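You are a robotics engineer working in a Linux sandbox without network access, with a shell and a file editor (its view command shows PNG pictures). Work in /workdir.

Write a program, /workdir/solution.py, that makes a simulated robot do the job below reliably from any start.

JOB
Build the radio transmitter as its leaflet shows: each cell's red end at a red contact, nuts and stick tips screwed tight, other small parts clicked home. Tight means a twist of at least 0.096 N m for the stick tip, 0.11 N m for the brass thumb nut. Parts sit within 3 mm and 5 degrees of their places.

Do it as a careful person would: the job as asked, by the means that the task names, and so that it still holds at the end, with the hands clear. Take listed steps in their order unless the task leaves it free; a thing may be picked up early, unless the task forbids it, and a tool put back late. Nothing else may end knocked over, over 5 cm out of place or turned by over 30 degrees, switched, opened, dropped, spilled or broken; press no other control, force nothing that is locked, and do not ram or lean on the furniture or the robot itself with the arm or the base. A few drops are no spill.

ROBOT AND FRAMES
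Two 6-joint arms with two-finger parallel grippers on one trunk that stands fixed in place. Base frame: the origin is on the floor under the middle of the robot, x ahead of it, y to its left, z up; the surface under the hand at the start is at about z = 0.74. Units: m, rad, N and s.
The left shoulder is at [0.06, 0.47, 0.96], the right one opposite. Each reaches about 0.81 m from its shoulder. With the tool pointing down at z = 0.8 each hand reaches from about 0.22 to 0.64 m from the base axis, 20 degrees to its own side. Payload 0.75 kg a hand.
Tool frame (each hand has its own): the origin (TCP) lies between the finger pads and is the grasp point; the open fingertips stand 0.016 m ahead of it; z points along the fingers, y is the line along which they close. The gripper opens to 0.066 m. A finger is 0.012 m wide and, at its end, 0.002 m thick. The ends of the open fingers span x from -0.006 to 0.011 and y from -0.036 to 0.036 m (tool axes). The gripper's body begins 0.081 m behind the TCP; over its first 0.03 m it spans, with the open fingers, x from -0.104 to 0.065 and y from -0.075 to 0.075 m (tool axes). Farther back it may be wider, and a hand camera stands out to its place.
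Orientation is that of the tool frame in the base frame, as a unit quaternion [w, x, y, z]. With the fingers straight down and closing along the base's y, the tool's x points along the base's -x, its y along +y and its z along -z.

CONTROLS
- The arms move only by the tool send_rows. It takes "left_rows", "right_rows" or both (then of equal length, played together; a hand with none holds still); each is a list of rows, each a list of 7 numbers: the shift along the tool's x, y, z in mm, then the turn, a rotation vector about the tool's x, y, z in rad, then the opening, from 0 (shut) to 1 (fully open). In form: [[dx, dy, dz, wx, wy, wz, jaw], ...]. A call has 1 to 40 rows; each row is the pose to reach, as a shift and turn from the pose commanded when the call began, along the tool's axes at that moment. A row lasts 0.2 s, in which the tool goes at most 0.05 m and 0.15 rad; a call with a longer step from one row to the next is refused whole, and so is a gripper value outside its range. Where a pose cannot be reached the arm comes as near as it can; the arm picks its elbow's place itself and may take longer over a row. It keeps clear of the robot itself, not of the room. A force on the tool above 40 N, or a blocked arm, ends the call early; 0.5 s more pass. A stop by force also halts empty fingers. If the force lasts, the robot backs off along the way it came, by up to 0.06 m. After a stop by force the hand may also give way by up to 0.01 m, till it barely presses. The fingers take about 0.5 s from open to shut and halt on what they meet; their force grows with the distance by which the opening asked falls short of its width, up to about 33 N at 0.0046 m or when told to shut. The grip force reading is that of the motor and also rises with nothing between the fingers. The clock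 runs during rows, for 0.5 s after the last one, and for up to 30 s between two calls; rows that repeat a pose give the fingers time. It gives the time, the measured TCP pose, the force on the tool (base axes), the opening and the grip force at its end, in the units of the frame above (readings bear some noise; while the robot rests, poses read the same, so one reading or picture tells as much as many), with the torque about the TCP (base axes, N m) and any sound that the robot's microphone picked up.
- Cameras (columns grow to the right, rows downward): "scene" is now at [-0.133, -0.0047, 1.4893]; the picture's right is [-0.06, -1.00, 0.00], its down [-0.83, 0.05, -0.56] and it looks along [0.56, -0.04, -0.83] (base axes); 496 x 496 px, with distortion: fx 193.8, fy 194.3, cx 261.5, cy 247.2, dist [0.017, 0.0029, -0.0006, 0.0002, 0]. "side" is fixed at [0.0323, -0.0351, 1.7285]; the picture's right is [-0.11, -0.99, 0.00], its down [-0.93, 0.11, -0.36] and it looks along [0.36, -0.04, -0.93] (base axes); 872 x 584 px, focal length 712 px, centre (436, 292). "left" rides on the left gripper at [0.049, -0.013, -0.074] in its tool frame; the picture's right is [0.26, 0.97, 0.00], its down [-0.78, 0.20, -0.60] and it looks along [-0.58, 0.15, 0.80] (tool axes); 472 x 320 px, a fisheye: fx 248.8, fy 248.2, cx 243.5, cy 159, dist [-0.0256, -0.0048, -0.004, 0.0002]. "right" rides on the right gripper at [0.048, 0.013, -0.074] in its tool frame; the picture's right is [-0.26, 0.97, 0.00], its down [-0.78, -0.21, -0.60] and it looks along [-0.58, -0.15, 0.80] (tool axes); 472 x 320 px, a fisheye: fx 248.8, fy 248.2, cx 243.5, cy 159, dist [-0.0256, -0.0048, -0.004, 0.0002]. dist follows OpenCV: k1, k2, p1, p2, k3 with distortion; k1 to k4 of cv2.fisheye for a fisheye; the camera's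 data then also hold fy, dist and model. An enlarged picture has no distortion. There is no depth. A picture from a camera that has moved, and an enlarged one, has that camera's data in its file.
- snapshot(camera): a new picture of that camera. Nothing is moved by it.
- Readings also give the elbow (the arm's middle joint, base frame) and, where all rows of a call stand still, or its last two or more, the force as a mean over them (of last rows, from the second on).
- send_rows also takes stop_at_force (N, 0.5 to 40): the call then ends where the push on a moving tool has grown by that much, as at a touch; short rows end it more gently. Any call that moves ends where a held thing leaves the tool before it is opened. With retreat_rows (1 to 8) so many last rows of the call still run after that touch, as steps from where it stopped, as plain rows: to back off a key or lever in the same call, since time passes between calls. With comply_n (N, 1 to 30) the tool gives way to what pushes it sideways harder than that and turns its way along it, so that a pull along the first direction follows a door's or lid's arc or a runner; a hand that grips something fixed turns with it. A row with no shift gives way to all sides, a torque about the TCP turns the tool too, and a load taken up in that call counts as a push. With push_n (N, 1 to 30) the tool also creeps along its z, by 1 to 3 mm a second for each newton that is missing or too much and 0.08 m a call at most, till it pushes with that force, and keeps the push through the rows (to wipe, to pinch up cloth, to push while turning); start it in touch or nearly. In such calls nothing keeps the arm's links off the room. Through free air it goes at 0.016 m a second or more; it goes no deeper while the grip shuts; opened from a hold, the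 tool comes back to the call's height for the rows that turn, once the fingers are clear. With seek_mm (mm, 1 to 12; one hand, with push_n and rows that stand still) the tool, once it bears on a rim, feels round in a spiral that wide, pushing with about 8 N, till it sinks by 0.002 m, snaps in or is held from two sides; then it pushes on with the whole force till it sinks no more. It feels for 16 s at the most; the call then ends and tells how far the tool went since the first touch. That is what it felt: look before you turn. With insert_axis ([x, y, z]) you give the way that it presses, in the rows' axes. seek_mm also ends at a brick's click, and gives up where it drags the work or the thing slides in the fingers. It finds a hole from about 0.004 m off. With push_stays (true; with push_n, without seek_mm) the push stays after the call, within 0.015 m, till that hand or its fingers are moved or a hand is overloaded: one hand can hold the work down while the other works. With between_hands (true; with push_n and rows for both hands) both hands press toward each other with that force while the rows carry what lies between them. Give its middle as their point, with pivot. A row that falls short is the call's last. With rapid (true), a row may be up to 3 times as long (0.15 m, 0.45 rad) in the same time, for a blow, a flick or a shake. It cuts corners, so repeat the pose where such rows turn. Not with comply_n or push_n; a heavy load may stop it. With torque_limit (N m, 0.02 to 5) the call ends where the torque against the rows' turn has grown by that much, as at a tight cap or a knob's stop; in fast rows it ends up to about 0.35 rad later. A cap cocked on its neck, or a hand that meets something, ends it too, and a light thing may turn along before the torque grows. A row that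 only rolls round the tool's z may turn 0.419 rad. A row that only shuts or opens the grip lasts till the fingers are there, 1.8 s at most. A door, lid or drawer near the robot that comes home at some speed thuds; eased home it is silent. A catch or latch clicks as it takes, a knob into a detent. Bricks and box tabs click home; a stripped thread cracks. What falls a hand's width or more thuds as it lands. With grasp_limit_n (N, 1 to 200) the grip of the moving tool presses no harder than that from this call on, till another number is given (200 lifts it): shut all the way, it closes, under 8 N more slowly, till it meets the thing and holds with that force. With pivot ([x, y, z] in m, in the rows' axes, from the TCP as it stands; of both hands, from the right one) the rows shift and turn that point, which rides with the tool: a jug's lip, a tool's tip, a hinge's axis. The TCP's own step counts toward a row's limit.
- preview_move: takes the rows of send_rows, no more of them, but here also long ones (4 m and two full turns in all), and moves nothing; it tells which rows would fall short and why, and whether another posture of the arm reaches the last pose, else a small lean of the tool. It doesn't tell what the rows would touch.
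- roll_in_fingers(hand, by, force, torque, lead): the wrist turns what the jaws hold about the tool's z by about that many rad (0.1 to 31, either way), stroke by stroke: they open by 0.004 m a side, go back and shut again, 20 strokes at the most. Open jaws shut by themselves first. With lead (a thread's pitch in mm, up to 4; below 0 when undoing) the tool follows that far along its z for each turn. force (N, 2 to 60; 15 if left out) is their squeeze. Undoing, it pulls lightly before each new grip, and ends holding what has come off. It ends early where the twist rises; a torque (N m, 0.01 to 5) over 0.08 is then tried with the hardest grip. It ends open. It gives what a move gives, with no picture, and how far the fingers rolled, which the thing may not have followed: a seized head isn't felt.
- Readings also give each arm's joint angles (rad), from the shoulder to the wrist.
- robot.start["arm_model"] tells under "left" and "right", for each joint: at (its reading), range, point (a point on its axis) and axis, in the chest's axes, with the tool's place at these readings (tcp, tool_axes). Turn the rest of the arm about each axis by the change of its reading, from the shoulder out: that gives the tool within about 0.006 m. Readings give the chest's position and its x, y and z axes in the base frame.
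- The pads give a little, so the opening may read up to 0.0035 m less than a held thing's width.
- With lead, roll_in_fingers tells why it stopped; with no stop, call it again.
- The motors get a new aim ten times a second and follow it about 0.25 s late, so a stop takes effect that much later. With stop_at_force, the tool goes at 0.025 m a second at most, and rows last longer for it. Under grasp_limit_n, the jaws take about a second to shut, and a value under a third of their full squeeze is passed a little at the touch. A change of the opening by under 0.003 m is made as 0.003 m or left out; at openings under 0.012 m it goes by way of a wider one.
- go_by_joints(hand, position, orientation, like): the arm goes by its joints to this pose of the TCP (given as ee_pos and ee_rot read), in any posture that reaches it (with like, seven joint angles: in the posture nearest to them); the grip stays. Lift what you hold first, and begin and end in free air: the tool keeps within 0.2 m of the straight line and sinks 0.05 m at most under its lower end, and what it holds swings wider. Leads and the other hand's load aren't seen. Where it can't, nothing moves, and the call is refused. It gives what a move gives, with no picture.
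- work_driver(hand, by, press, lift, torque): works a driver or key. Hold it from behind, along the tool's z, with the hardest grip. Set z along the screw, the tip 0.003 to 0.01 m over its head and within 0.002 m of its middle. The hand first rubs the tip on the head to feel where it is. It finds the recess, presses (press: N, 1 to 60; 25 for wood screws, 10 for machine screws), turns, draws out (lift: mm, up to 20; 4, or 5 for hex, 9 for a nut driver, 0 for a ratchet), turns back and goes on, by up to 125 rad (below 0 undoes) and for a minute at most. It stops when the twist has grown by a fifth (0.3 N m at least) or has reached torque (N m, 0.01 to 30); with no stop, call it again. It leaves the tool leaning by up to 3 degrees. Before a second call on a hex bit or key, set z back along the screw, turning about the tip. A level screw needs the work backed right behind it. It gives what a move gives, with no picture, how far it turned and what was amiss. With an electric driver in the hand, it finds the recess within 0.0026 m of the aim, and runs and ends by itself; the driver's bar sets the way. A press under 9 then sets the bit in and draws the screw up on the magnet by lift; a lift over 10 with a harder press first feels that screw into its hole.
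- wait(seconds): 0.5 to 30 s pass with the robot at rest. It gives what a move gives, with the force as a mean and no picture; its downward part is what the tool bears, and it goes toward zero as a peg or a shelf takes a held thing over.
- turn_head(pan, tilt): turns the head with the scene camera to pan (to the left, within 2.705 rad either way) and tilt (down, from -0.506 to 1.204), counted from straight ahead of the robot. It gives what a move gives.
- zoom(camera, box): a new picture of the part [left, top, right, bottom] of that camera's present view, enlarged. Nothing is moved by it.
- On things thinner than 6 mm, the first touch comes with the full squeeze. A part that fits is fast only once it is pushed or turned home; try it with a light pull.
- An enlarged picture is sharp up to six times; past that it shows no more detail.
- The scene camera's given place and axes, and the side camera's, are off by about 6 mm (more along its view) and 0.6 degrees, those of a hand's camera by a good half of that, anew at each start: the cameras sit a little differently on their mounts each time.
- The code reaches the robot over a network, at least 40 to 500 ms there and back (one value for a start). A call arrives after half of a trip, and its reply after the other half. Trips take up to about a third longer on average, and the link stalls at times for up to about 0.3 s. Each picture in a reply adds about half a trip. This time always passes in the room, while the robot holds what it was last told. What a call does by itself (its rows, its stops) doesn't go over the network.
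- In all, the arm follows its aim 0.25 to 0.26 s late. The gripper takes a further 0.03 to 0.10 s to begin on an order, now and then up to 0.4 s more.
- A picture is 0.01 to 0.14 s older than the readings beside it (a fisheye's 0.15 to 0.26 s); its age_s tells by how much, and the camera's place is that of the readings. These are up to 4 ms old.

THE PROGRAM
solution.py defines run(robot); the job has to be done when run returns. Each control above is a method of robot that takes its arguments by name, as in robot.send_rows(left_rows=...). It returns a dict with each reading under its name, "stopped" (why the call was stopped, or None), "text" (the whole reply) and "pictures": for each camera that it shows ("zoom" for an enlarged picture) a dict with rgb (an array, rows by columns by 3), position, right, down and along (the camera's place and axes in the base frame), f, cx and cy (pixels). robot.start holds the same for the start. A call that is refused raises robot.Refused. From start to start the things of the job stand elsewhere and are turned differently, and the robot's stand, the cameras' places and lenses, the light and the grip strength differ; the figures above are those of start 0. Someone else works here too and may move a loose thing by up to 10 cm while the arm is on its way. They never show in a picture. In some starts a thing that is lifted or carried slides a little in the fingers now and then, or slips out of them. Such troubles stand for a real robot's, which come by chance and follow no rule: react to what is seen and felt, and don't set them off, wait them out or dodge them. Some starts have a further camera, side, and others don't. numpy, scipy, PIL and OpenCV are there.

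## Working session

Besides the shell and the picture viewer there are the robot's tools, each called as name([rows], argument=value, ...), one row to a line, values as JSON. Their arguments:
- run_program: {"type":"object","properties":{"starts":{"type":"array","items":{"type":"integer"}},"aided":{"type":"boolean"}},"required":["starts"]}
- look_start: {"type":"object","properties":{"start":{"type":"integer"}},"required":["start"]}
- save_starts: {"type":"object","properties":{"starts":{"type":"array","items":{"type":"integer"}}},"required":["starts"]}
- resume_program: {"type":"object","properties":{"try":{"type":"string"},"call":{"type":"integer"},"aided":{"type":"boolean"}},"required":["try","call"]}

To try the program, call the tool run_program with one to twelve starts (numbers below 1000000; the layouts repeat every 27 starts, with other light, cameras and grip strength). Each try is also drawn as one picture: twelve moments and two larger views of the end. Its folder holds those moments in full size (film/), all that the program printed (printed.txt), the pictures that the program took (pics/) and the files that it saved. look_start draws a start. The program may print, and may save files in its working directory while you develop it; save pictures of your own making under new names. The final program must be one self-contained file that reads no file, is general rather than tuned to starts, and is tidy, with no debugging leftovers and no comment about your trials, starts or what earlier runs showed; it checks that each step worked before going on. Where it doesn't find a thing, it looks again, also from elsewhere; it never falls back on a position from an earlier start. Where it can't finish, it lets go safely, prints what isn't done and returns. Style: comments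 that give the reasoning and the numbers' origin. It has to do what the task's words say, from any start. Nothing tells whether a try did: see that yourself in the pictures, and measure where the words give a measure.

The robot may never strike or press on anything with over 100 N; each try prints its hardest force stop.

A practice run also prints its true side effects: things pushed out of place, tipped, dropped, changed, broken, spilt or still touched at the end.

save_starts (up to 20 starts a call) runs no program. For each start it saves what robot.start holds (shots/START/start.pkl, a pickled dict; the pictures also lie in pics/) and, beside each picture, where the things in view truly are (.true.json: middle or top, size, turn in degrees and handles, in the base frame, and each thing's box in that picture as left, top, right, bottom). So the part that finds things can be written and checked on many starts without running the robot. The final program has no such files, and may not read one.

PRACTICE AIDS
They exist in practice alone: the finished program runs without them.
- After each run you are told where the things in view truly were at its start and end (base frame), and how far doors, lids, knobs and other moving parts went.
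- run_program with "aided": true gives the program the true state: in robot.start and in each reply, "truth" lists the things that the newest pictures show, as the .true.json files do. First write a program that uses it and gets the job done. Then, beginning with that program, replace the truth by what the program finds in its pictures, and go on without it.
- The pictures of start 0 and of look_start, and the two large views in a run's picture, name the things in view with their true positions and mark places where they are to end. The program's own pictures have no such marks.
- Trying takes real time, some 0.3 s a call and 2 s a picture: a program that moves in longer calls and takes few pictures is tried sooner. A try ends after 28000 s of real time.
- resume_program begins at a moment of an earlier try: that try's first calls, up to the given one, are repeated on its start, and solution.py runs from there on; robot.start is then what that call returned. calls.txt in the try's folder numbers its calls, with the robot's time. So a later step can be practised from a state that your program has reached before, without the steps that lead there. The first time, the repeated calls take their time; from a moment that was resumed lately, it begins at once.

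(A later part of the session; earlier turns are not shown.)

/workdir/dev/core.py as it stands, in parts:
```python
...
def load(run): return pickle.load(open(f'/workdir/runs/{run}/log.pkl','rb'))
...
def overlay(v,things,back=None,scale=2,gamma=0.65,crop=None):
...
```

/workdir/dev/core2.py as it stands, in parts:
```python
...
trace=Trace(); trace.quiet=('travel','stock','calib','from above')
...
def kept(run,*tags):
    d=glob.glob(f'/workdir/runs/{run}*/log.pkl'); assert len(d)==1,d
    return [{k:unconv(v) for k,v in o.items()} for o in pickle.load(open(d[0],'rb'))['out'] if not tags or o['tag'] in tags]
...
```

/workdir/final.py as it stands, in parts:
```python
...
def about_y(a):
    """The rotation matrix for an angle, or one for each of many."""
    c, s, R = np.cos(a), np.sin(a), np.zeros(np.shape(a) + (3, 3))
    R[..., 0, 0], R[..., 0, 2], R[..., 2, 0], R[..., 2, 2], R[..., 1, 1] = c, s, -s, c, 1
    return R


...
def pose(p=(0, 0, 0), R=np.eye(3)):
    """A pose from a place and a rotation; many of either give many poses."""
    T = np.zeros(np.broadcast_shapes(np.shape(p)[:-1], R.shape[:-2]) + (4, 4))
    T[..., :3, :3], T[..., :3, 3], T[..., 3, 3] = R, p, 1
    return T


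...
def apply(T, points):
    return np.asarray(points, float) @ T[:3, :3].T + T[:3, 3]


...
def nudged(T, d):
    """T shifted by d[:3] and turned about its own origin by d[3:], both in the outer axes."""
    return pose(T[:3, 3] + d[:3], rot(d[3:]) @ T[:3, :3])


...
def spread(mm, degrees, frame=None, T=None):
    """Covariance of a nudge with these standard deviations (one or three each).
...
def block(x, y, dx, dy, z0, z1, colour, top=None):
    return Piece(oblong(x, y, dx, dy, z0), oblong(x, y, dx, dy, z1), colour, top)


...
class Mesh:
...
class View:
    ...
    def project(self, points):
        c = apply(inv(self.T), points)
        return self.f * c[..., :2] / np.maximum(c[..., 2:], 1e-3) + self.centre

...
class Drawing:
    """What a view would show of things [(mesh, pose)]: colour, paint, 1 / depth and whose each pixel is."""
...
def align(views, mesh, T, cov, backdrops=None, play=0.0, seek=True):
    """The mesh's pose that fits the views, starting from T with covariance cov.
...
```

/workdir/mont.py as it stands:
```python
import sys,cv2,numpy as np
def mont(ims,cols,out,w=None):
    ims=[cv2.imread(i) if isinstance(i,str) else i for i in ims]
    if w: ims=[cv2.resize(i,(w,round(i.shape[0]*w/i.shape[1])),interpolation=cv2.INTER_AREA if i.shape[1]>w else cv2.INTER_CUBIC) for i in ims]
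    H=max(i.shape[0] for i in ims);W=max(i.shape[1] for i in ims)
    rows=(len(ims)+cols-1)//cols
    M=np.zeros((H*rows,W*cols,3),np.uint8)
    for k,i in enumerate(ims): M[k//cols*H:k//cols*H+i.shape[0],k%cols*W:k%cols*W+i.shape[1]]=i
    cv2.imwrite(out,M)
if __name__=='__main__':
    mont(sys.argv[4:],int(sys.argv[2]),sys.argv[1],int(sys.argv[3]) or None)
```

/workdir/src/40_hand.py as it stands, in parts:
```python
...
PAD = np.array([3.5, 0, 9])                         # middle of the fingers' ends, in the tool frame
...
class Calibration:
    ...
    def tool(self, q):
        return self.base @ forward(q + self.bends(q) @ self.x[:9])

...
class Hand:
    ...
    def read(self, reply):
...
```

View /workdir/runs/050_start219/film.png

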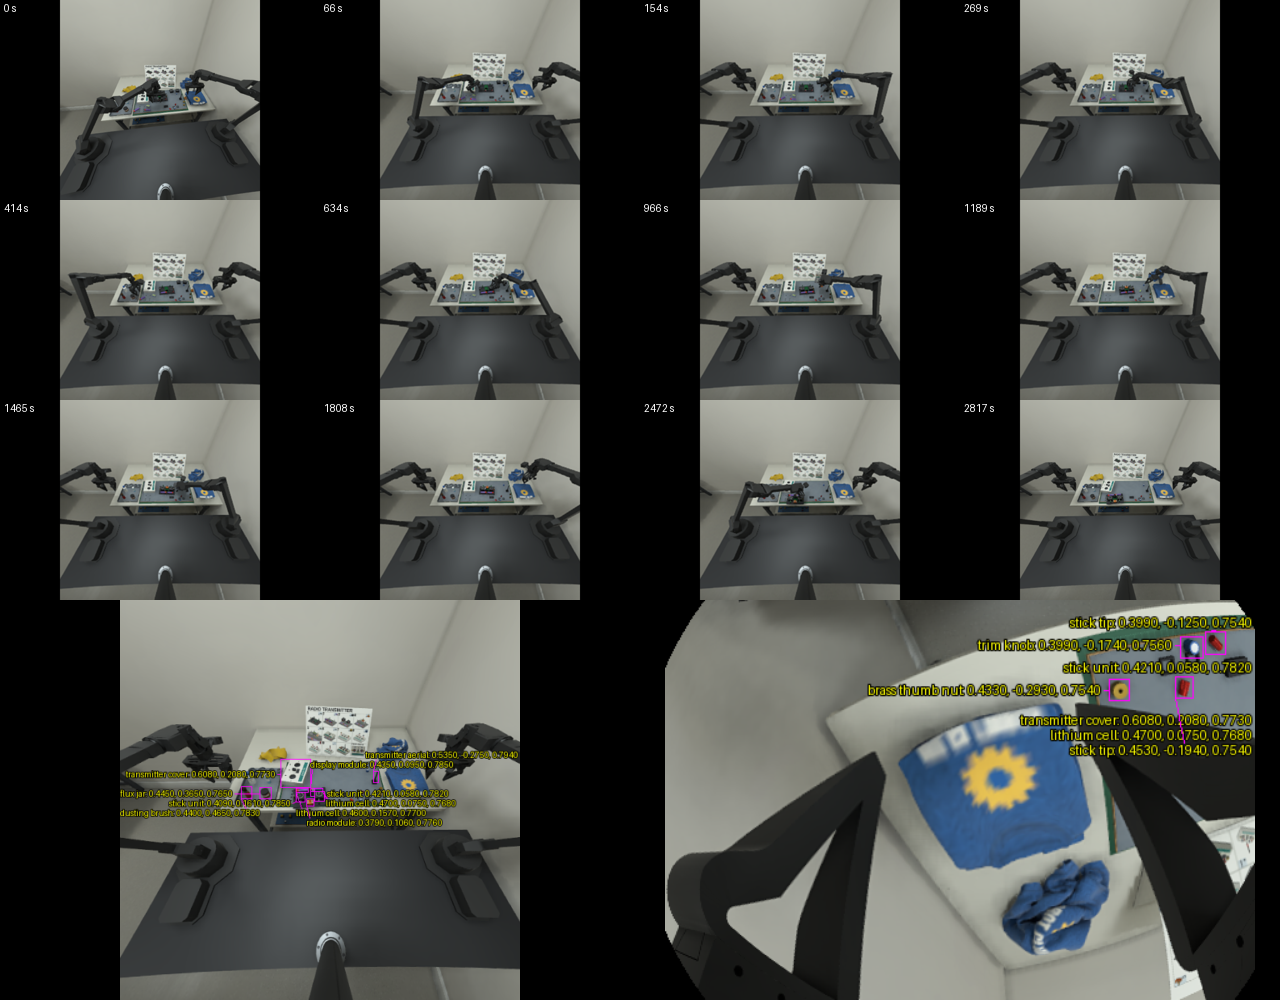

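```bash
cd /workdir && sed -n '176,212p;221,226p;238,246p;252,265p;268,302p;326,340p' runs/050_start219/trace.txt | grep -v "sink" | cut -c1-150
```

```text
 598 options [(5.0, [-123, 144, 9], 0, 0)]
 607 measure display 2 1.43 1.43 [-121.36  143.89    8.43] [-0.02  0.03  1.  ]
 607 grip 5.02 left [-120.34  147.64   25.84] [ 0.02 -0.03 -1.  ] 23.60
 615 last look display 0.85 498 0.59 [0.11 1.07 0.07] [ 2.68 -0.4   0.37]
 620 settled 4 [0.68 0.36 0.15] 1.40
 621 gripped 22.90 23.60
 624 in hand display 0.90 0.90 520 [ 0.1  -0.09  0.05  0.05  1.49  0.1 ]
 624 release 5.02 False [-155.  125.    0.] [0. 0. 1.] [ 0.02 -0.01 -1.  ]
 628 in hand display 0.77 0.78 522 [ 0.02  0.12 -0.15  0.08  0.38  0.17]
 631 settled 2 [-0.78  0.39 -0.63] -0.70
 644 measure display 2 1.22 1.22 [-155.32  125.7     8.33] [-0.   -0.01  1.  ]
 644 grip 3.84 right [-157.72  121.35   27.68] [ 0.29  0.51 -0.81] 23.60
 648 last look display 0.76 480 0.36 [0.91 2.13 0.17] [ 3.25 -1.86  0.02]
 654 settled 5 [ 0.45 -0.35 -0.07] 1.80
 655 gripped 22.80 23.60
 658 in hand display 0.57 0.61 413 [ 0.12 -2.3   1.01  2.51 -0.2  -0.05]
 658 release 3.23 True [-46.71  -7.59  15.4 ] [0. 0. 1.] [-0.06  0.61 -0.79]
 663 in hand display 0.53 0.64 440 [ 0.07  4.88 -2.22  2.16 -0.14 -0.1 ]
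 663 release 5.07 False [ -55. -170.    0.] [0. 0. 1.] [ 0.55 -0.33 -0.77]
 669 in hand display 0.66 0.58 414 [ 0.   -1.27  0.48 -1.06  0.43 -0.17]
 673 settled 3 [-0.11  0.19  0.45] 0.60
 687 measure display 2 1.40 1.40 [ -56.34 -169.66    9.38] [ 0.01 -0.    1.  ]
 687 grip 3.55 right [ -60.23 -167.31   28.84] [ 0.49 -0.29 -0.83] 23.60
 694 last look display 0.73 473 0.36 [ 0.35 -0.14  0.21] [-0.26 -0.63 -0.06]
 698 settled 3 [-0.67 -0.42  0.38] 1.40
 699 gripped 22.80 23.60
 702 in hand display 0.69 0.68 431 [ 0.15 -0.88  0.73 -4.64 -0.15 -0.08]
 702 release 3.38 True [-46.71  -7.59  15.4 ] [0. 0. 1.] [-0.05  0.5  -0.86]
 708 in hand display 0.58 0.67 445 [-0.02  2.16 -1.86 -3.03 -0.33  0.03]
 708 release 4.81 False [ -55. -170.    0.] [0. 0. 1.] [ 0.39 -0.23 -0.89]
 714 in hand display 0.57 0.73 434 [-0.04 -1.27  1.81  7.7   0.21  0.06]
 714 release 2.29 True [-46.71  -7.59  15.4 ] [0. 0. 1.] [-0.05  0.57 -0.82]
 720 in hand display 0.68 0.71 433 [ 0.02  0.06  0.05 -1.14  0.1  -0.14]
 722 in hand display 0.73 0.70 423 [-0.04 -0.57  0.12 -4.26 -0.26  0.04]
 723 case 0.64 1400 [-0.42 -0.18  0.1 ] [-0.26 -0.08  0.03]
 728 settled 4 [ 0.15 -0.53  0.54] 0.50
 738 push 17 [-0.59  0.7   5.61] [ 8.14  8.14 10.84] 22.80
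 739 push 20 [-0.55  1.35  4.02] [ 2.13  3.26 19.23] 22.80
 746 case 0.65 1400 [-0.48 -0.2   0.59] [-0.14  0.22 -0.09]
 751 case 0.68 1400 [0.08 0.47 0.74] [0.05 0.3  0.05]
 751 examined display 0.58 1099 [ 0.8  -1.19  3.85 -7.95 -2.53  2.78]
 766 settled 9 [-0.38 -0.59 -1.12] 1.40
 778 push 20 [-0.09  0.35  3.66] [-0.83 -0.57 22.05] 0.00
 779 push 24 [0.08 0.35 3.25] [ 2.93  2.75 26.24] 0.00
 780 push 28 [-0.23  0.37  3.35] [-0.28 -0.02 28.57] 0.00
 781 push 32 [-0.2   0.41  3.34] [ 3.87  4.04 31.48] 0.00
 789 case 0.69 1400 [ 0.32 -0.01  0.63] [-0.13  0.38  0.04]
 794 case 0.67 1400 [-0.44 -0.37  0.51] [-0.32  0.29  0.08]
 794 examined display 0.74 851 [  0.59  -2.85   3.8  -13.5   -2.01   0.73]
 805 measure display 2 1.37 1.37 [-47.45  -8.1   29.49] [-0.03  0.23  0.97]
 805 grip 5.62 right [-47.65  -8.33  47.22] [ 0.06  0.44 -0.9 ] 23.60
 826 in hand display 0.51 0.57 392 [ 0.01 -0.2   0.42  0.07 -0.19 -0.02]
 830 settled 3 [0.31 0.2  0.43] 1.40
 842 measure display 2 1.31 1.31 [ -52.6  -171.08    8.38] [-0.02 -0.01  1.  ]
 842 grip 3.40 right [ -57.18 -168.92   27.71] [ 0.52 -0.27 -0.81] 23.60
 849 last look display 0.59 505 0.44 [ 2.12 -1.44 -0.1 ] [-1.61 -1.05  0.13]
 853 settled 3 [0.1  0.34 0.45] 1.20
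 854 gripped 22.80 23.60
 857 in hand display 0.61 0.66 431 [ 0.2  -1.07 -0.81 -1.48  0.08  0.09]
 857 release 2.63 True [-46.71  -7.59  15.4 ] [0. 0. 1.] [-0.06  0.55 -0.84]
 863 in hand display 0.69 0.62 435 [-0.02  0.72 -0.54 -1.9  -0.22  0.01]
 865 in hand display 0.68 0.65 432 [-0.02  0.12 -0.09 -0.04 -0.12 -0.08]
 866 case 0.24 1400 [-1.49 -0.66 -0.12] [-0.08 -0.05 -5.46]
 866 !! TROUBLE Trouble the case is not where it was @ seat:226 < carry:152 < fit_one:210 < attempt:16
 877 settled 4 [ 0.39  0.01 -0.29] 1.20
 887 options [(2.3, [-49, -172, 10], 0, 0)]
 896 measure display 2 1.13 1.13 [ -51.42 -171.37    9.09] [0.01 0.   1.  ]
 896 grip 2.11 right [ -55.45 -169.04   28.52] [ 0.5  -0.28 -0.82] 23.60
 900 last look display 0.75 518 0.50 [-0.49  0.56  0.22] [-0.01 -0.27 -0.05]
 906 settled 5 [-0.17 -0.92  0.61] 0.10
 907 gripped 22.80 23.60
 910 in hand display 0.64 0.69 435 [ 0.15 -0.24 -0.08 -1.37 -0.17 -0.04]
 910 release 1.20 True [-48.93  -7.33  15.4 ] [0. 0. 1.] [ 0.04  0.55 -0.83]
 916 in hand display 0.70 0.70 431 [-0.05 -0.64  0.34 -3.93 -0.25 -0.15]
 916 release 1.55 True [-48.93  -7.33  15.4 ] [0. 0. 1.] [ 0.04  0.49 -0.87]
 921 in hand display 0.65 0.62 438 [-0.02  0.06 -0.06 -0.4  -0.11  0.03]
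 923 in hand display 0.64 0.60 439 [-0.01  0.03 -0.03 -0.06 -0.07 -0.09]
 924 case 0.65 1400 [-0.93 -0.27  0.07] [-0.24 -0.07 -0.09]
 931 settled 6 [-0.84 -0.97 -1.1 ] 0.90
 939 push 8 [0.25 0.65 6.56] [6.16 5.67 3.86] 22.80
 940 push 11 [0.2  0.78 5.89] [-1.13  0.27 12.56] 22.80
 941 push 14 [-0.27  0.57  5.97] [ 7.33  7.63 10.11] 22.80
 942 push 17 [-0.1   1.38  4.37] [-0.27  1.91 17.59] 22.80
 943 push 20 [-0.64  1.32  4.34] [ 8.67  8.5  14.19] 22.80
 952 case 0.64 1400 [-0.89 -1.64  0.21] [-0.13  0.07 -0.01]
 960 case 0.56 1400 [0.27 0.37 0.51] [-0.03  0.09  0.14]
 960 examined display 0.31 1018 [ 2.55  0.36  2.67 -1.79  2.17 -1.78]
 960 !! TROUBLE Trouble the display is not in its seat @ finish:167 < fit_one:211 < attempt:16
 969 overview case 0.75 [ 0.87  0.18  0.01 -0.   -0.    0.  ]
 969 == state display 996s
 973 options [(inf, [-56, 4, 15], 0, 0)]
 986 measure display 2 0.18 0.06 [-61.51  13.5   41.11] [0.55 0.76 0.33]
 986 !! TROUBLE Trouble the display is not where it seemed to be @ measure:288 < carry:132 < fit_one:210 < attempt:16
1381 options [(2.0, [-50, 3, 25], 0, 0)]
1392 measure display 2 0.81 0.58 [-49.43   9.21  36.04] [0.07 1.   0.05]
1397 measure display 3 0.79 0.79 [-49.12   9.55  35.45] [0.06 1.   0.05]
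1401 measure display 4 0.72 0.44 [-49.22   9.45  35.59] [0.06 1.   0.05]
1401 grip 14.02 right [-49.8   -0.16  43.04] [ 0.04  0.68 -0.73] 23.60
1407 last look display 0.68 224 -0.02 [ 0.1  -0.19 -0.03] [-0.12  0.05 -0.58]
1411 settled 3 [ 0.33 -0.22  0.83] 1.60
1412 gripped 22.80 23.60
1415 in hand display 0.40 0.66 220 [ 0.07 -4.13 -0.29  5.18  0.07  0.26]
1415 release 11.36 False [-155.  115.   19.] [ 0.  0. -1.] [ 0.    0.71 -0.71]
1421 in hand display 0.25 0.23 241 [-0.18 -1.07  0.57  1.49  0.33  0.17]
1421 !! TROUBLE Trouble the display does not show in the fingers as it should @ look_at_hold:116 < carry:147 < fit_one:210 < attempt:16
1424    >> stopped in row 6 (right hand): the arm was blocked; the commanded pose is now the measured one
1424 !! TROUBLE Trouble the right arm was stopped: stopped in row 6 (right hand): the arm was blocked; the commanded pose is now the measured one @ pl
1429 settled 0 [ 4.47  6.3  32.31] 20.30
```

```bash
cd /workdir && python3 dev/see.py 050_start219 260 5 658 663 714 751 794 910 916 960 986 1415; cat dev/see.py | head -30
```

```text
# see.py run out.png width cols call[:tag] ...  overlays of kept fits
exec(open('/workdir/dev/core2.py').read())
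K=kept(sys.argv[1]); ims=[]; W=int(sys.argv[2])
for a in sys.argv[4:]:
    c,_,tag=a.partition(':')
    for k in K:
        if k['call']==int(c) and k['tag'].startswith(tag):
            if 'view' in k: ims.append(overlay(k['view'],k['things'][1:],scale=1)); continue
            mesh=k['mesh'] if 'mesh' in k else KINDS[k['kind']].mesh
            for v in k['shots']:
                im=overlay(v,[(mesh,k['found'])],Drawing(v,k['things']),scale=1 if W<=v.size[0] else 2); cv2.putText(im,'%d %s'%(k['call'],k['tag']),(5,25),0,0.8,(255,255,0),2); ims.append(im)
mont(ims,int(sys.argv[3]),'/tmp/m.png',W)
```

View /tmp/m.png

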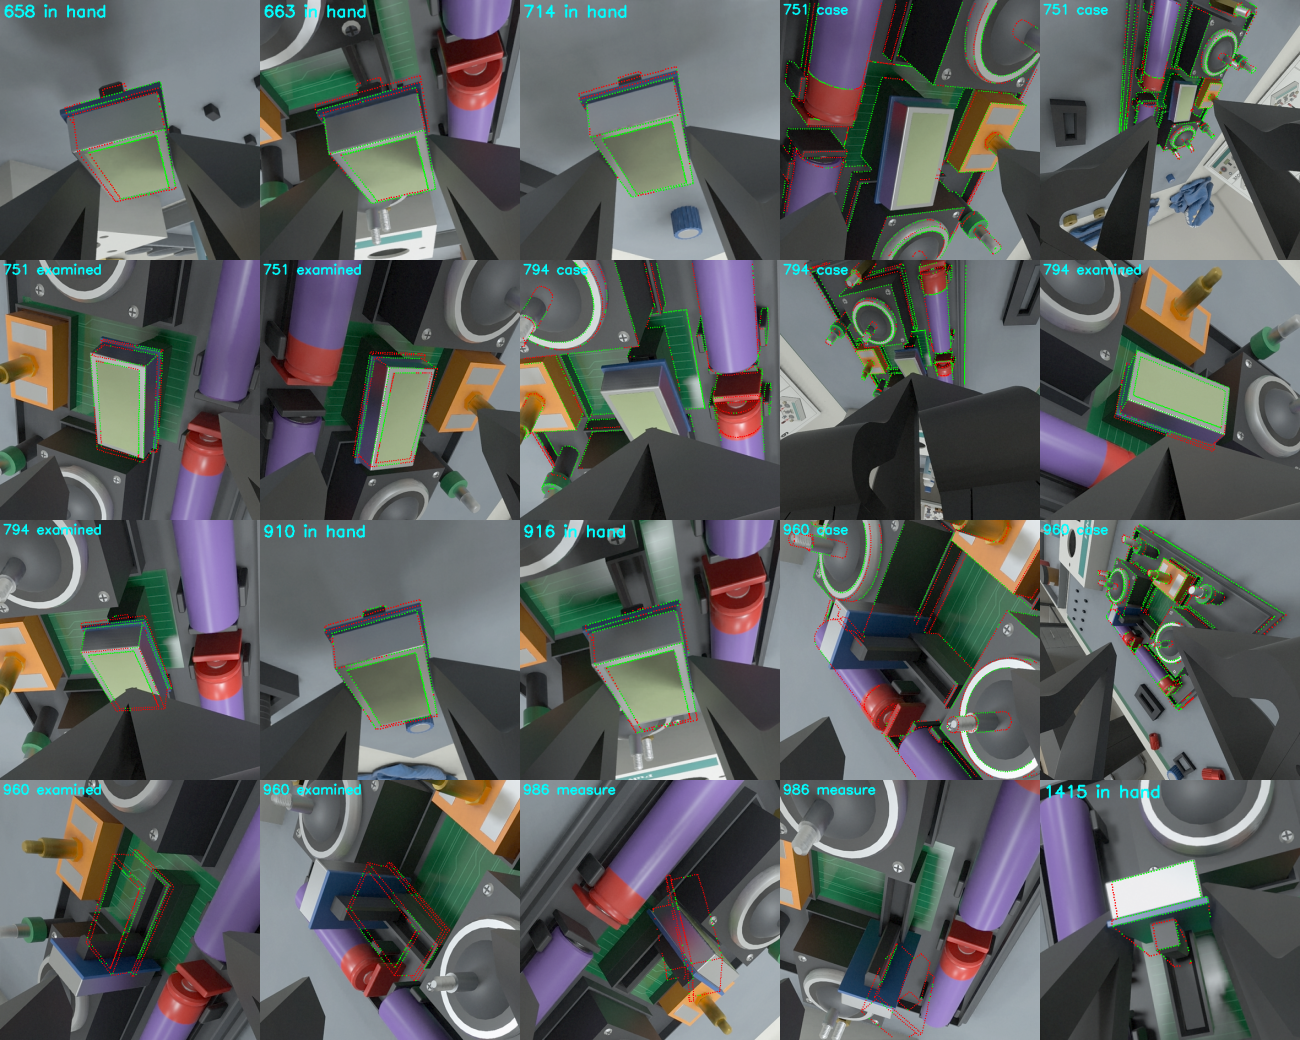

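```bash
cd /workdir && grep "in hand" runs/050_start219/trace.txt | head -22 | awk '{printf "%s %s %s %s; ", $1,$4,$(NF>12?6:5),$(NF>12?7:6)}'; echo; for r in runs/050_start2*; do echo -n "$r: "; grep "in hand display" $r/trace.txt | awk '{printf "%s/%s ", $5,$6}' | cut -c1-100; grep -c "examined display" $r/trace.txt; done; cat > /tmp/i4.py <<'E'
exec(open('/workdir/dev/core2.py').read())
K=[k for k in kept('050_start219','in hand') if k['kind']=='display' and k['call'] in (658,663,714,722,910,923)]
ims=[]
for k in K:
    v=k['shots'][0]; back=Drawing(v,k['things']); tool=k['things'][-1][1]; pads=pose(apply(tool,PAD),tool[:3,:3])
    best=None
    for dx in (-4,0,4):
      for a in (-8,0,8):
        T0=pads@pose((dx,0,0),about_y(a*DEG))@inv(pads)@k['found']
        f=align([v],DISPLAY.mesh,T0,spread([3,1.5,3],[4,6,4],pads,T0),[back])
        if best is None or f.match>best.match: best=f
    P=inv(best.T)@tool; P0=inv(k['found'])@tool
    print(k['call'],'%.2f'%best.match,'pad in part',apply(P,PAD).round(1),'was',apply(P0,PAD).round(1),'y axis',P[:3,1].round(3),'z',P[:3,2].round(2),'was',P0[:3,2].round(2),'foot off',(best.T-k['found'])[:3,3].round(1))
    if k['call'] in (722,923): ims+=[overlay(v,[(DISPLAY.mesh,T)],back,scale=1) for T in (k['found'],best.T)]
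mont(ims,4,'/tmp/m.png',380)
E
python3 /tmp/i4.py; sed -n 1,75p src/40_hand.py | grep -n "class Calibration" -A70 | head -0
```

```text
162 cell 0.86 206; 168 cell 0.73 208; 170 cell 0.76 199; 228 cell 0.80 234; 234 cell 0.83 235; 267 cell 0.66 238; 272 cell 0.59 223; 274 cell 0.57 229; 332 stick 0.67 0.67; 339 stick 0.59 0.62; 341 stick 0.57 0.58; 395 stick 0.52 0.54; 400 stick 0.62 0.62; 436 stick 0.65 0.70; 441 stick 0.55 0.53; 443 stick 0.54 0.54; 511 radio 0.48 0.48; 516 radio 0.82 0.82; 548 radio 0.76 0.76; 553 radio 0.85 0.87; 555 radio 0.83 0.84; 624 display 0.90 520; 
runs/050_start218: 0.88/0.80 0.92/0.91 0.90/0.90 
1
runs/050_start219: 0.90/0.90 0.77/0.78 0.57/0.61 0.53/0.64 0.66/0.58 0.69/0.68 0.58/0.67 0.57/0.73 0.68/0.71 0.73/0.70 
3
runs/050_start233: 0.88/0.92 0.89/0.91 0.92/0.91 
1
runs/050_start236: 0.95/0.92 0.88/0.88 0.88/0.88 
1
runs/050_start240: 0.65/0.66 0.69/0.68 0.68/0.69 
1
runs/050_start242: 0.93/0.86 0.88/0.88 0.85/0.88 
1
runs/050_start251: 0.94/0.95 0.88/0.89 0.86/0.87 
1
runs/050_start259: 0.60/0.58 0.53/0.61 0.70/0.69 0.91/0.90 0.87/0.88 0.88/0.85 
1
658 0.62 pad in part [ 0.  -1.2 15.9] was [ 0.2 -4.7 20.3] y axis [-1.   -0.02  0.02] z [-0.03  0.5  -0.86] was [ 0.    0.61 -0.79] foot off [-0.2 -1.6  4.7]
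663 0.63 pad in part [ 0.2 -1.9 19. ] was [ 0.3  0.6 18.2] y axis [-1.    0.    0.04] z [-0.02  0.63 -0.78] was [ 0.01  0.64 -0.77] foot off [ 0.6  2.8 -0.9]
714 0.73 pad in part [ 0.1 -3.  20.7] was [ 0.1 -3.1 20.7] y axis [-1.  0. -0.] z [ 0.    0.57 -0.82] was [ 0.    0.57 -0.82] foot off [-0.1  0.   0.1]
722 0.72 pad in part [ 0.2 -4.5 20.7] was [ 0.2 -4.5 20.7] y axis [-1.    0.01 -0.01] z [ 0.02  0.49 -0.87] was [ 0.01  0.49 -0.87] foot off [-0.2  0.1  0. ]
910 0.72 pad in part [ 0.2 -4.1 20.2] was [ 0.2 -2.7 20.1] y axis [-1.    0.   -0.01] z [ 0.01  0.49 -0.87] was [ 0.    0.55 -0.83] foot off [ 2.5 -1.3  0.4]
923 0.66 pad in part [ 0.2 -1.  19.7] was [ 0.2 -4.  20.2] y axis [-1.   -0.   -0.02] z [ 0.01  0.57 -0.82] was [ 0.01  0.49 -0.87] foot off [-0.5 -4.9  0.6]
```

View /tmp/m.png

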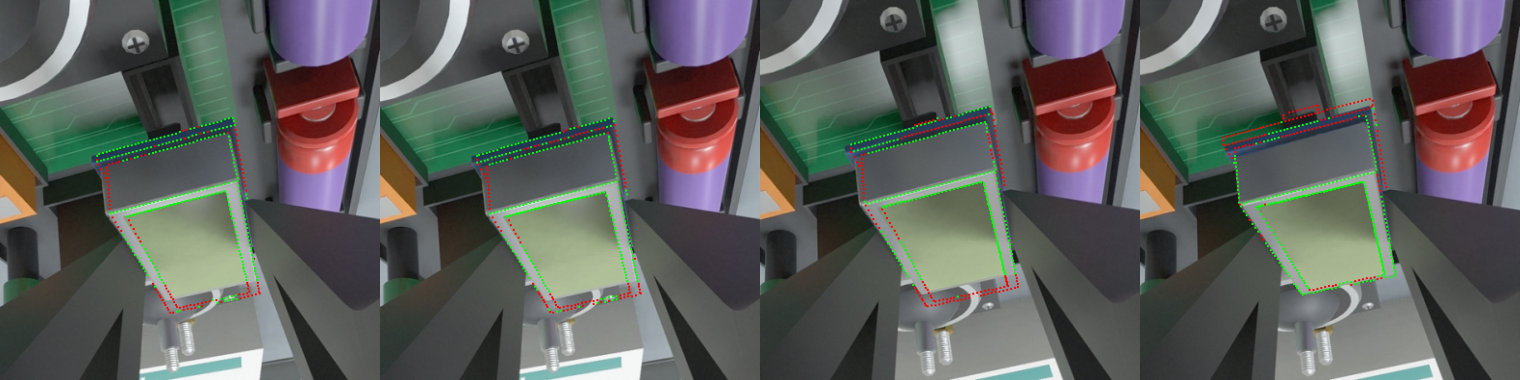

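```bash
cd /workdir && cat > /tmp/i5.py <<'E'
exec(open('/workdir/dev/core2.py').read())
K=[k for k in kept('050_start219','in hand') if k['kind']=='display' and k['call'] in (910,)]
k=K[0]; v=k['shots'][0]; print(v.size,v.f)
im=cv2.resize(v.rgb[110:390,110:350],None,fx=3.5,fy=3.5,interpolation=cv2.INTER_CUBIC)
for x in range(120,350,20): cv2.putText(im,str(x),(int((x-110+.5)*3.5)-12,12),0,.4,(255,0,0)); im[15:25,int((x-110+.5)*3.5)]=(255,0,0)
for y in range(120,390,20): cv2.putText(im,str(y),(0,int((y-110+.5)*3.5)+4),0,.4,(255,0,0)); im[int((y-110+.5)*3.5),28:38]=(255,0,0)
cv2.imwrite('/tmp/m.png',im[...,::-1])
E
python3 /tmp/i5.py; sed -n 103,220p src/20_vision.py
```

```text
(397, 397) 499.3620762711865
class Edges:
    """Points on the visible edges of a mesh, each with the picture's profile across its edge."""

    def __init__(self, view, mesh, T, drawing, reach, most=700):
        eye = apply(inv(T), view.T[:3, 3])
        facing = (mesh.normals @ eye > mesh.levels)[mesh.sides]
        which = np.flatnonzero(np.where(mesh.smooth, facing.sum(1) == 1, facing.any(1)))
        depth = apply(inv(view.T) @ T, mesh.ends[which])[..., 2]
        which = which[depth.min(1) > 8]
        ends = view.project(apply(T, mesh.ends[which]))
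        length = np.minimum(np.linalg.norm(ends[:, 1] - ends[:, 0], axis=1), 1500)
        # One point every 4 px along all the edges laid end to end.
        total = np.cumsum(length)
        at = np.arange(2.0, total[-1] if len(total) else 0, 4.0)
        k = np.searchsorted(total, at)
        share = 1 - (total[k] - at) / length[k]
        local = mesh.ends[which[k], 0] * (1 - share[:, None]) + mesh.ends[which[k], 1] * share[:, None]
        world = apply(T, local)
        pixels = view.project(world)
        along = (ends[k, 1] - ends[k, 0]) / np.linalg.norm(ends[k, 1] - ends[k, 0], axis=1)[:, None]
        across = along[:, ::-1] * [1, -1]
        keep = view.inside(pixels, 4)
        self.count = 0
        if keep.sum() < 3:
            return
        edge, share, local, world, pixels, along, across = (
            v[keep] for v in (which[k], share, local, world, pixels, along, across))
        depth = apply(inv(view.T), world)[:, 2]
        # An edge shows where nothing stands before it and the drawing's colour changes across it.
        both = pixels[:, None] + np.array([-1.6, 1.6])[:, None] * across[:, None]
        column, row = np.round(both).astype(int).transpose(2, 0, 1)
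        behind = 1 / np.maximum(drawing.nearness[row, column], 1e-9)
        step = np.diff(tone(drawing.rgb[row, column]), axis=1)[:, 0]
        contrast = np.linalg.norm(step, axis=1)
        slack = 1.0 + 5 * depth / view.f
        keep = (behind.min(1) > depth - 2.5 * slack) & (contrast > 0.12) & (drawing.owner[row, column] >= 0).any(1)
        keep &= behind.max(1) > depth - 0.5 * slack
        keep = np.flatnonzero(keep)
        keep = keep[np.linspace(0, len(keep) - 1, min(len(keep), most)).astype(int)]
        self.count = len(keep)
        if not self.count:
            return
        self.view, self.edge, self.share, self.local = view, edge[keep], share[keep], local[keep]
        self.pixels, self.across, self.reach = pixels[keep], across[keep], reach
        self.contrast = contrast[keep]
        offsets = np.arange(-reach - 1, reach + 2)[:, None] * self.across[:, None] + self.pixels[:, None]
        profile = sum(sample(view.smooth, offsets + s * along[keep][:, None]) for s in (-1.3, 0, 1.3)) / 3
        slope = (profile[:, 2:] - profile[:, :-2]) / 2
        # Only a step of the expected sense counts; a fair one scores about 1, however strong.
        sense = step[keep] / self.contrast[:, None]
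        self.rise = np.einsum('ntc,nc->nt', slope, sense)
        ratio = np.einsum('ntc,nc->nt', slope / (profile[:, 1:-1] + 25), sense)
        # Bright metal mirrors the room, so either side of its edges may be the lighter one.
        paints = drawing.paint[row[keep], column[keep]]
        shiny = np.isin(paints, [PAINT['gold'], PAINT['bore']]).all(1) | (paints == PAINT['chrome']).any(1)
        self.rise[shiny] = np.linalg.norm(slope[shiny], axis=2)
        ratio[shiny] = np.linalg.norm(slope[shiny] / (profile[shiny, 1:-1] + 25), axis=2)
        self.contrast[shiny] = np.minimum(self.contrast[shiny], 0.6)
        self.score = np.tanh(np.maximum(ratio, 0) / (0.03 + 0.09 * self.contrast[:, None]))

    def offsets(self, T):
        """How far the points have moved across their edges at pose T, and the rate per nudge."""
        view, world = self.view, apply(T, self.local)
        c = apply(inv(view.T), world)
        moved = np.sum((view.project(world) - self.pixels) * self.across, 1)
        rate = np.c_[self.across, -np.sum(self.across * c[:, :2], 1) / c[:, 2]] * (view.f / c[:, 2:])
        rate = rate @ view.T[:3, :3].T
        return moved, np.c_[rate, np.cross(world - T[:3, 3], rate)]

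    def nearest_step(self, moved, width):
        """For each point the likeliest step within about width px of where it is, and its score."""
        rise, t = self.rise, np.arange(-self.reach + 1, self.reach)
        peak = (rise[:, 1:-1] >= rise[:, :-2]) & (rise[:, 1:-1] > rise[:, 2:])
        merit = peak * self.score[:, 1:-1] * np.exp(-0.5 * ((t - moved[:, None]) / width) ** 2)
        k, rows = merit.argmax(1), np.arange(self.count)
        a, b, c = rise[rows, k], rise[rows, k + 1], rise[rows, k + 2]
        fine = np.clip(0.5 * (a - c) / np.minimum(a - 2 * b + c, -1e-6), -0.5, 0.5)
        return t[k] + fine, self.score[rows, k + 1] * (merit[rows, k] > 0.01)


def search(edge_sets, T, cov, rng):
    """The nudge, of those that cov allows, that puts the most edge points on steps in the pictures."""
    rates = np.vstack([e.offsets(T)[1] for e in edge_sets])
    scores = np.vstack([e.score for e in edge_sets])
    some = np.linspace(0, len(rates) - 1, min(len(rates), 260)).astype(int)
    rates, scores, reach = rates[some], scores[some], edge_sets[0].reach
    root = np.linalg.cholesky(cov + 1e-12 * np.eye(6))
    rates = (rates @ root).astype(np.float32)
    rows = np.arange(len(rates)) * (2 * reach + 1)
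    # Steps in the search shrink fastest along the directions that move the picture most.
    gains, axes = np.linalg.eigh(rates.T @ rates / len(rates))
    gains = np.sqrt(np.maximum(gains, 1e-9))
    crowd = rng.normal(size=(1500, 6)) * 1.1
    crowd[0] = 0
    for blur in (5.0, 3.5, 2.4, 1.6, 1.1, 0.8):
        if blur > 0.45 * reach:
            continue
        half = int(2.5 * blur) + 1
        bell = np.exp(-0.5 * (np.arange(-half, half + 1) / blur) ** 2)
        padded = np.pad(scores, ((0, 0), (half, half)))
        table = np.max([w * padded[:, i:i + 2 * reach + 1] for i, w in enumerate(bell)], axis=0)
        table[:, [0, -1]] = 0
        for _ in range(2):
            at = np.clip(np.round(crowd.astype(np.float32) @ rates.T).astype(np.int32) + reach, 0, 2 * reach)
            merit = table.ravel()[at + rows].mean(1) - 0.004 * np.sum(crowd ** 2, 1)
            best = crowd[np.argsort(-merit)[:40]]
            steps = rng.normal(size=(40, 14, 6)) * np.minimum(0.6 * blur / gains, 0.6) @ axes.T
            crowd = np.vstack([best, (best[:, None] + steps).reshape(-1, 6)])
    return root @ crowd[0]


@dataclass
class Fit:
    T: np.ndarray
    cov: np.ndarray
    match: float        # share of the edge points that lie on a step in the picture
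    count: int
```

View /tmp/m.png

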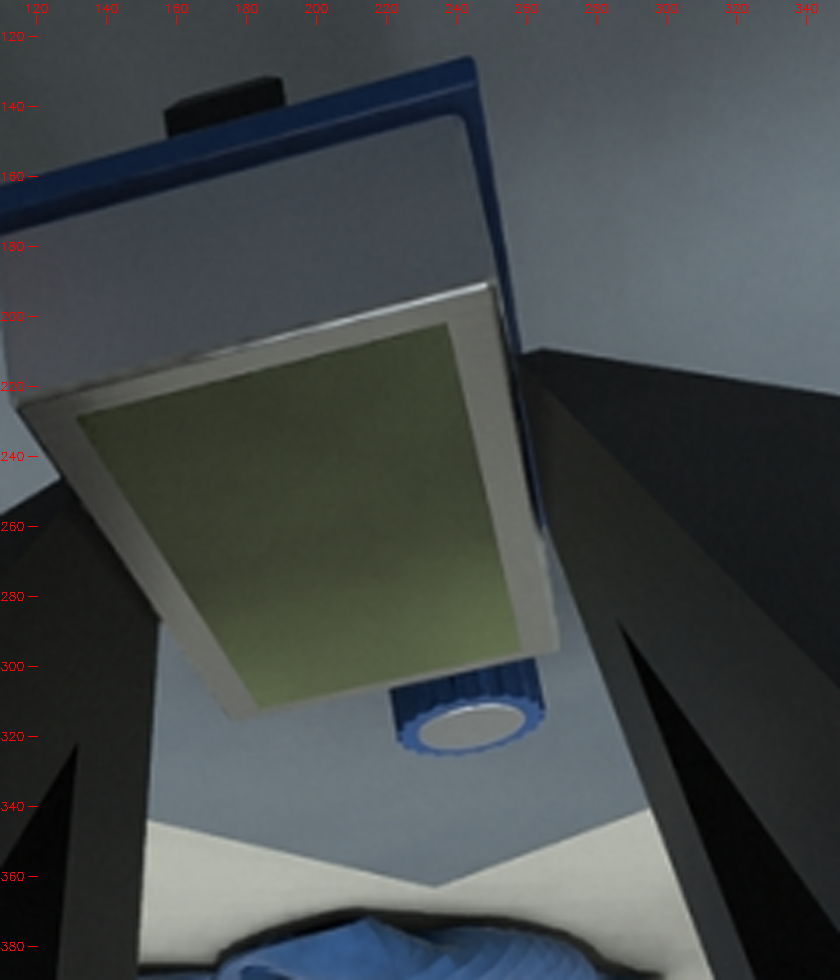

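```bash
cd /workdir && cat > /tmp/i6.py <<'E'
exec(open('/workdir/dev/core2.py').read())
from scipy.optimize import least_squares
k=[k for k in kept('050_start219','in hand') if k['kind']=='display' and k['call']==910][0]; v=k['shots'][0]; tool=k['things'][-1][1]
px=110+np.array([(78,418),(447,323),(521,653),(261,708),(15,406),(496,283),(558,651),(232,720),(468,113),(479,83),(474,56),(165,109),(283,76)])/3.5-0.5
eye=apply(inv(k['found']),v.T[:3,3]); sy=np.sign(eye[1]); 
sx=np.sign(v.project(apply(k['found'],np.array([10.,0,19])))[0]-v.project(apply(k['found'],np.array([-10.,0,19])))[0])
def pts(d):
    gw,gl,bw,bl,zt,zb,z0,pl=d
    P=[(-gw,gl,zt),(gw,gl,zt),(gw,-gl,zt),(-gw,-gl,zt),(-bw,bl,zt),(bw,bl,zt),(bw,-bl,zt),(-bw,-bl,zt),(bw,bl,zb),(12,21,zb),(12,21,z0),(-3,pl,0),(3,pl,0)]
    return np.array(P)*(sx,sy,1)
d0=np.array([8.5,18,10.7,19.7,19,8.6,7,15])
for w in (100,0.5):
    r=least_squares(lambda x:np.r_[(v.project(apply(nudged(k['found'],x[:6]),pts(d0+x[6:])))-px).ravel(),w*x[6:]],np.zeros(14))
    T=nudged(k['found'],r.x[:6]); P=inv(T)@tool
    print('rms %.2f'%np.sqrt(np.mean(r.fun[:26]**2)),(d0+r.x[6:]).round(1),'pad',apply(P,PAD).round(1),P[:3,1].round(3),P[:3,2].round(2),'foot',apply(inv(k['found']),T[:3,3]).round(1))
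    back=Drawing(v,k['things']); f=align([v],DISPLAY.mesh,T,spread(.3,.5),[back],seek=False); print('   match there',f.match)
print('prior',apply(inv(k['T'])@tool,PAD).round(1),(inv(k['T'])@tool)[:3,2].round(2))
for r in sorted(glob.glob('runs/0[45]*_start*/trace.txt')):
    t=[l.split()[4:6] for l in open(r) if 'in hand display' in l]; g=[l for l in open(r) if ' in hand display' in l]
    if t: print(r.split('/')[1][4:].replace('start',''),'%.2f'%max(map(float,t[-1])),end='; ')
E
python3 /tmp/i6.py; sed -n 1,118p src/40_hand.py | grep -n -i "mount" 
```

```text
rms 1.64 [ 8.5 18.  10.7 19.7 19.   8.6  7.  15. ] pad [-0. -4. 21.] [-1.   -0.01 -0.01] [ 0.01  0.56 -0.83] foot [ 0.   1.1 -0.9]
   match there 0.5327102803738317
rms 0.64 [ 8.5 17.9 11.  19.6 17.9  8.6  7.  15.4] pad [ 0.1 -2.9 19.4] [-1.   -0.   -0.01] [ 0.    0.56 -0.83] foot [-0.  -0.   0.7]
   match there 0.5687645687645687
prior [-0.  -2.2 20.3] [-0.    0.57 -0.82]
126 0.63; 132 0.71; 156 0.93; 114 0.70; 116 0.88; 117 0.92; 142 0.89; 148 0.89; 151 0.87; 118 0.96; 119 0.92; 122 0.75; 123 0.71; 125 0.90; 127 0.96; 128 0.85; 130 0.85; 131 0.91; 133 0.95; 150 0.80; 152 0.85; 135 0.68; 136 0.90; 140 0.88; 160 0.85; 165 0.63; 175 0.91; 161 0.88; 162 0.90; 183 0.88; 186 0.85; 192 0.70; 218 0.90; 219 0.25; 233 0.92; 236 0.88; 240 0.69; 242 0.88; 251 0.87; 259 0.88; 6:MOUNTS = {side: pose([48.64, s * 12.88, -74.1],
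62:    arm's weight (6-8), a nudge of the shoulder (9-14) and one of the camera on its mount (15-20).
66:        self.shoulder, self.nominal_mount = shoulder, MOUNTS[side]
77:    def mount(self):
78:        return nudged(self.nominal_mount, self.x[15:21])
97:        eye = T @ self.mount
```

```bash
cd /workdir && python3 - <<'E'
import json,glob
seen={}
for f in sorted(glob.glob('shots/*/pics/*scene.true.json')):
    d=json.load(open(f)); d=d if isinstance(d,list) else d.get('things',d)
    for t in d: seen.setdefault(t['name'],t.get('size'))
print(seen)
E
cat > /tmp/i7.py <<'E'
exec(open('/workdir/dev/core2.py').read())
data=[]
for r in ('050_start219','050_start240','050_start259','047_start192','045_start165','045_start135','050_start236','050_start242','047_start161'):
    try: K=[k for k in kept(r,'in hand','measure') if k['kind']=='display']
    except AssertionError: continue
    for k in [k for k in K if k['tag']=='in hand'][:8:3]+[k for k in K if k['tag']=='measure'][:1]:
        data.append([k['shots'][0],k['found'],Drawing(k['shots'][0],k['things']),k['tag']])
def mesh(d):
    gw,gl,bw,bl,zt,zb,z0,pl,pw,cw,cl=d
    return Mesh([block(0,0,pw,pl,0,z0,'black'),block(0,0,cw,cl,z0,zb,'blue'),block(0,0,bw,bl,zb,zt,'chrome'),block(0,0,gw,gl,zt,zt+.05,'lime')])
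def score(d,update=False,seek=False):
    m=mesh(d); out=[]
    for e in data:
        f=align([e[0]],m,e[1],spread(2,4) if seek else spread(1,1.5),[e[2]],seek=seek); out.append(f.match)
        if update: e[1]=f.T
    return np.array(out)
d=np.array([17,36,21.4,39.4,19,8.6,7,30,6,24,42]); print(len(data),score(d).mean())
d=np.array([17,36,22,39.4,18,8.6,7,30.5,6,24,42.]); score(d,True,True); best=score(d,True).mean(); print(best)
for step in (0.5,0.5,0.25):
    for i in range(9):
        for s in (1,-1):
            e=d.copy(); e[i]+=s*step; sc=score(e).mean()
            if sc>best+0.001: d,best=e,sc; break
    score(d,True,True); best=score(d,True).mean(); print(d,best,flush=True)
print(score(d).round(2))
E
time python3 /tmp/i7.py
```

```text
{'stick unit': [0.046, 0.046, 0.057], 'transmitter cover': [0.19, 0.132, 0.05], 'lithium cell': [0.065, 0.018, 0.018], 'stick tip': [0.013, 0.013, 0.02], 'trim knob': [0.018, 0.018, 0.015], 'brass thumb nut': [0.02, 0.02, 0.013], 'display module': [0.042, 0.024, 0.019], 'radio module': [0.036, 0.024, 0.043], 'transmitter aerial': [0.013, 0.013, 0.092], 'grey project board': [0.6, 0.34, 0.02], 'transmitter case': [0.19, 0.132, 0.051], 'folded club t-shirt': [0.215, 0.244, 0.021]}
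23 0.7494980425941261
0.7571700803095551
[17.5 36.  21.5 39.4 18.   8.1  7.  30.5  6.  24.  42. ] 0.8023365773950498
[17.  36.  21.5 39.4 18.   8.1  7.  30.5  6.  24.  42. ] 0.8230353660747842
[17.   36.   21.25 39.4  17.75  8.1   7.   30.5   5.75 24.   42.  ] 0.8309961899761353
[0.95 0.71 0.75 0.9  0.8  0.81 0.71 0.9  0.7  0.81 0.93 0.77 0.87 0.71 0.67 0.88 0.77 0.94 0.87 0.94 0.87 0.93 0.9 ]
real	0m54.820s
user	0m59.794s
sys	0m2.595s
```

```bash
cd /workdir && cat > /tmp/i7.py <<'E'
exec(open('/workdir/dev/core2.py').read())
data=[]
for d in sorted(glob.glob('runs/04[1357]_start*')+glob.glob('runs/050_start*')):
    r=d.split('/')[1]
    t=open(d+'/trace.txt').read()
    side=[l for l in t.split('\n') if 'measure display' in l and abs(float(l.replace(']','').split()[-1]))<0.5]
    if not side and r not in ('050_start219','050_start240','050_start259','047_start192','045_start165','045_start135','050_start236','050_start242'): continue
    K=[k for k in kept(r,'in hand','measure') if k['kind']=='display']
    for k in [k for k in K if k['tag']=='in hand'][:8:3]:
        data.append([k['shots'][0],k['found'],Drawing(k['shots'][0],k['things']),k['tag']])
    for k in ([k for k in K if k['tag']=='measure' and abs(k['found'][2,2])<0.5 and k['found'][2,3]<20] or [k for k in K if k['tag']=='measure'])[:1]:
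        for v in k['shots'][:2]: data.append([v,k['found'],Drawing(v,k['things']),'side' if abs(k['found'][2,2])<0.5 else 'top'])
print([sum(e[3]==t for e in data) for t in ('in hand','top','side')])
def mesh(d):
    gw,gl,bw,bl,hb,hc,hp,pl,pw,cw,cl,hg=d; zt=19; zb=zt-hb; z0=zb-hc
    return Mesh([block(0,0,pw,pl,z0-hp,z0,'black'),block(0,0,cw,cl,z0,zb,'blue'),block(0,0,bw,bl,zb,zt,'chrome'),block(0,0,gw,gl,zt,zt+max(hg,.05),'lime')])
def score(d,update=False,seek=False):
    m=mesh(d); out=[]
    for e in data:
        f=align([e[0]],m,e[1],spread(2,4) if seek else spread(1,1.5),[e[2]],seek=seek); out.append(f.match)
        if update: e[1]=f.T
    return np.array(out)
d=np.array([17,36,21.4,39.4,10.4,1.6,7,30,6,24,42,0]); print(score(d).mean())
d=np.array([17,36,21.5,39.4,9.8,1.2,7.5,30.5,6,24,42.,0]); score(d,True,True); best=score(d,True).mean(); print(best)
for step in (0.5,0.3,0.3,0.2):
    for i in range(12):
        for s in (1,-1):
            e=d.copy(); e[i]+=s*step; sc=score(e).mean()
            if sc>best+0.001: d,best=e,sc; break
    score(d,True,True); best=score(d,True).mean(); print(d,best,flush=True)
print(score(d).round(2))
ims=[overlay(e[0],[(mesh(d),e[1])],e[2],scale=1) for e in [e for e in data if e[3]=='side'][:2]+[e for e in data if e[3]=='in hand'][-14::7]]
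mont(ims,4,'/tmp/m.png',380)
E
time python3 /tmp/i7.py
```

```text
[13, 12, 4]
0.7102548517335056
0.7869741241107628
[17.  36.  21.5 39.4  9.8  1.2  7.5 30.   6.  24.  42.   0. ] 0.7943759737929281
[17.  36.  21.5 39.4  9.5  1.2  7.2 30.3  6.3 24.  42.   0. ] 0.8061475566535149
[17.  36.  21.5 39.4  9.5  1.2  7.5 30.6  6.3 24.  42.   0. ] 0.8033893993714882
[17.  36.  21.3 39.4  9.5  1.2  7.5 30.6  6.3 24.  42.   0. ] 0.809832084802719
[0.77 0.64 0.88 0.8  0.85 0.75 0.88 0.96 0.79 0.92 0.87 0.96 0.7  0.72 0.44 0.64 0.94 0.88 0.75 0.85 0.84 0.8  0.94 0.86 0.88 0.77 0.91 0.79 0.74]
real	1m0.318s
user	1m6.475s
sys	0m1.498s
```

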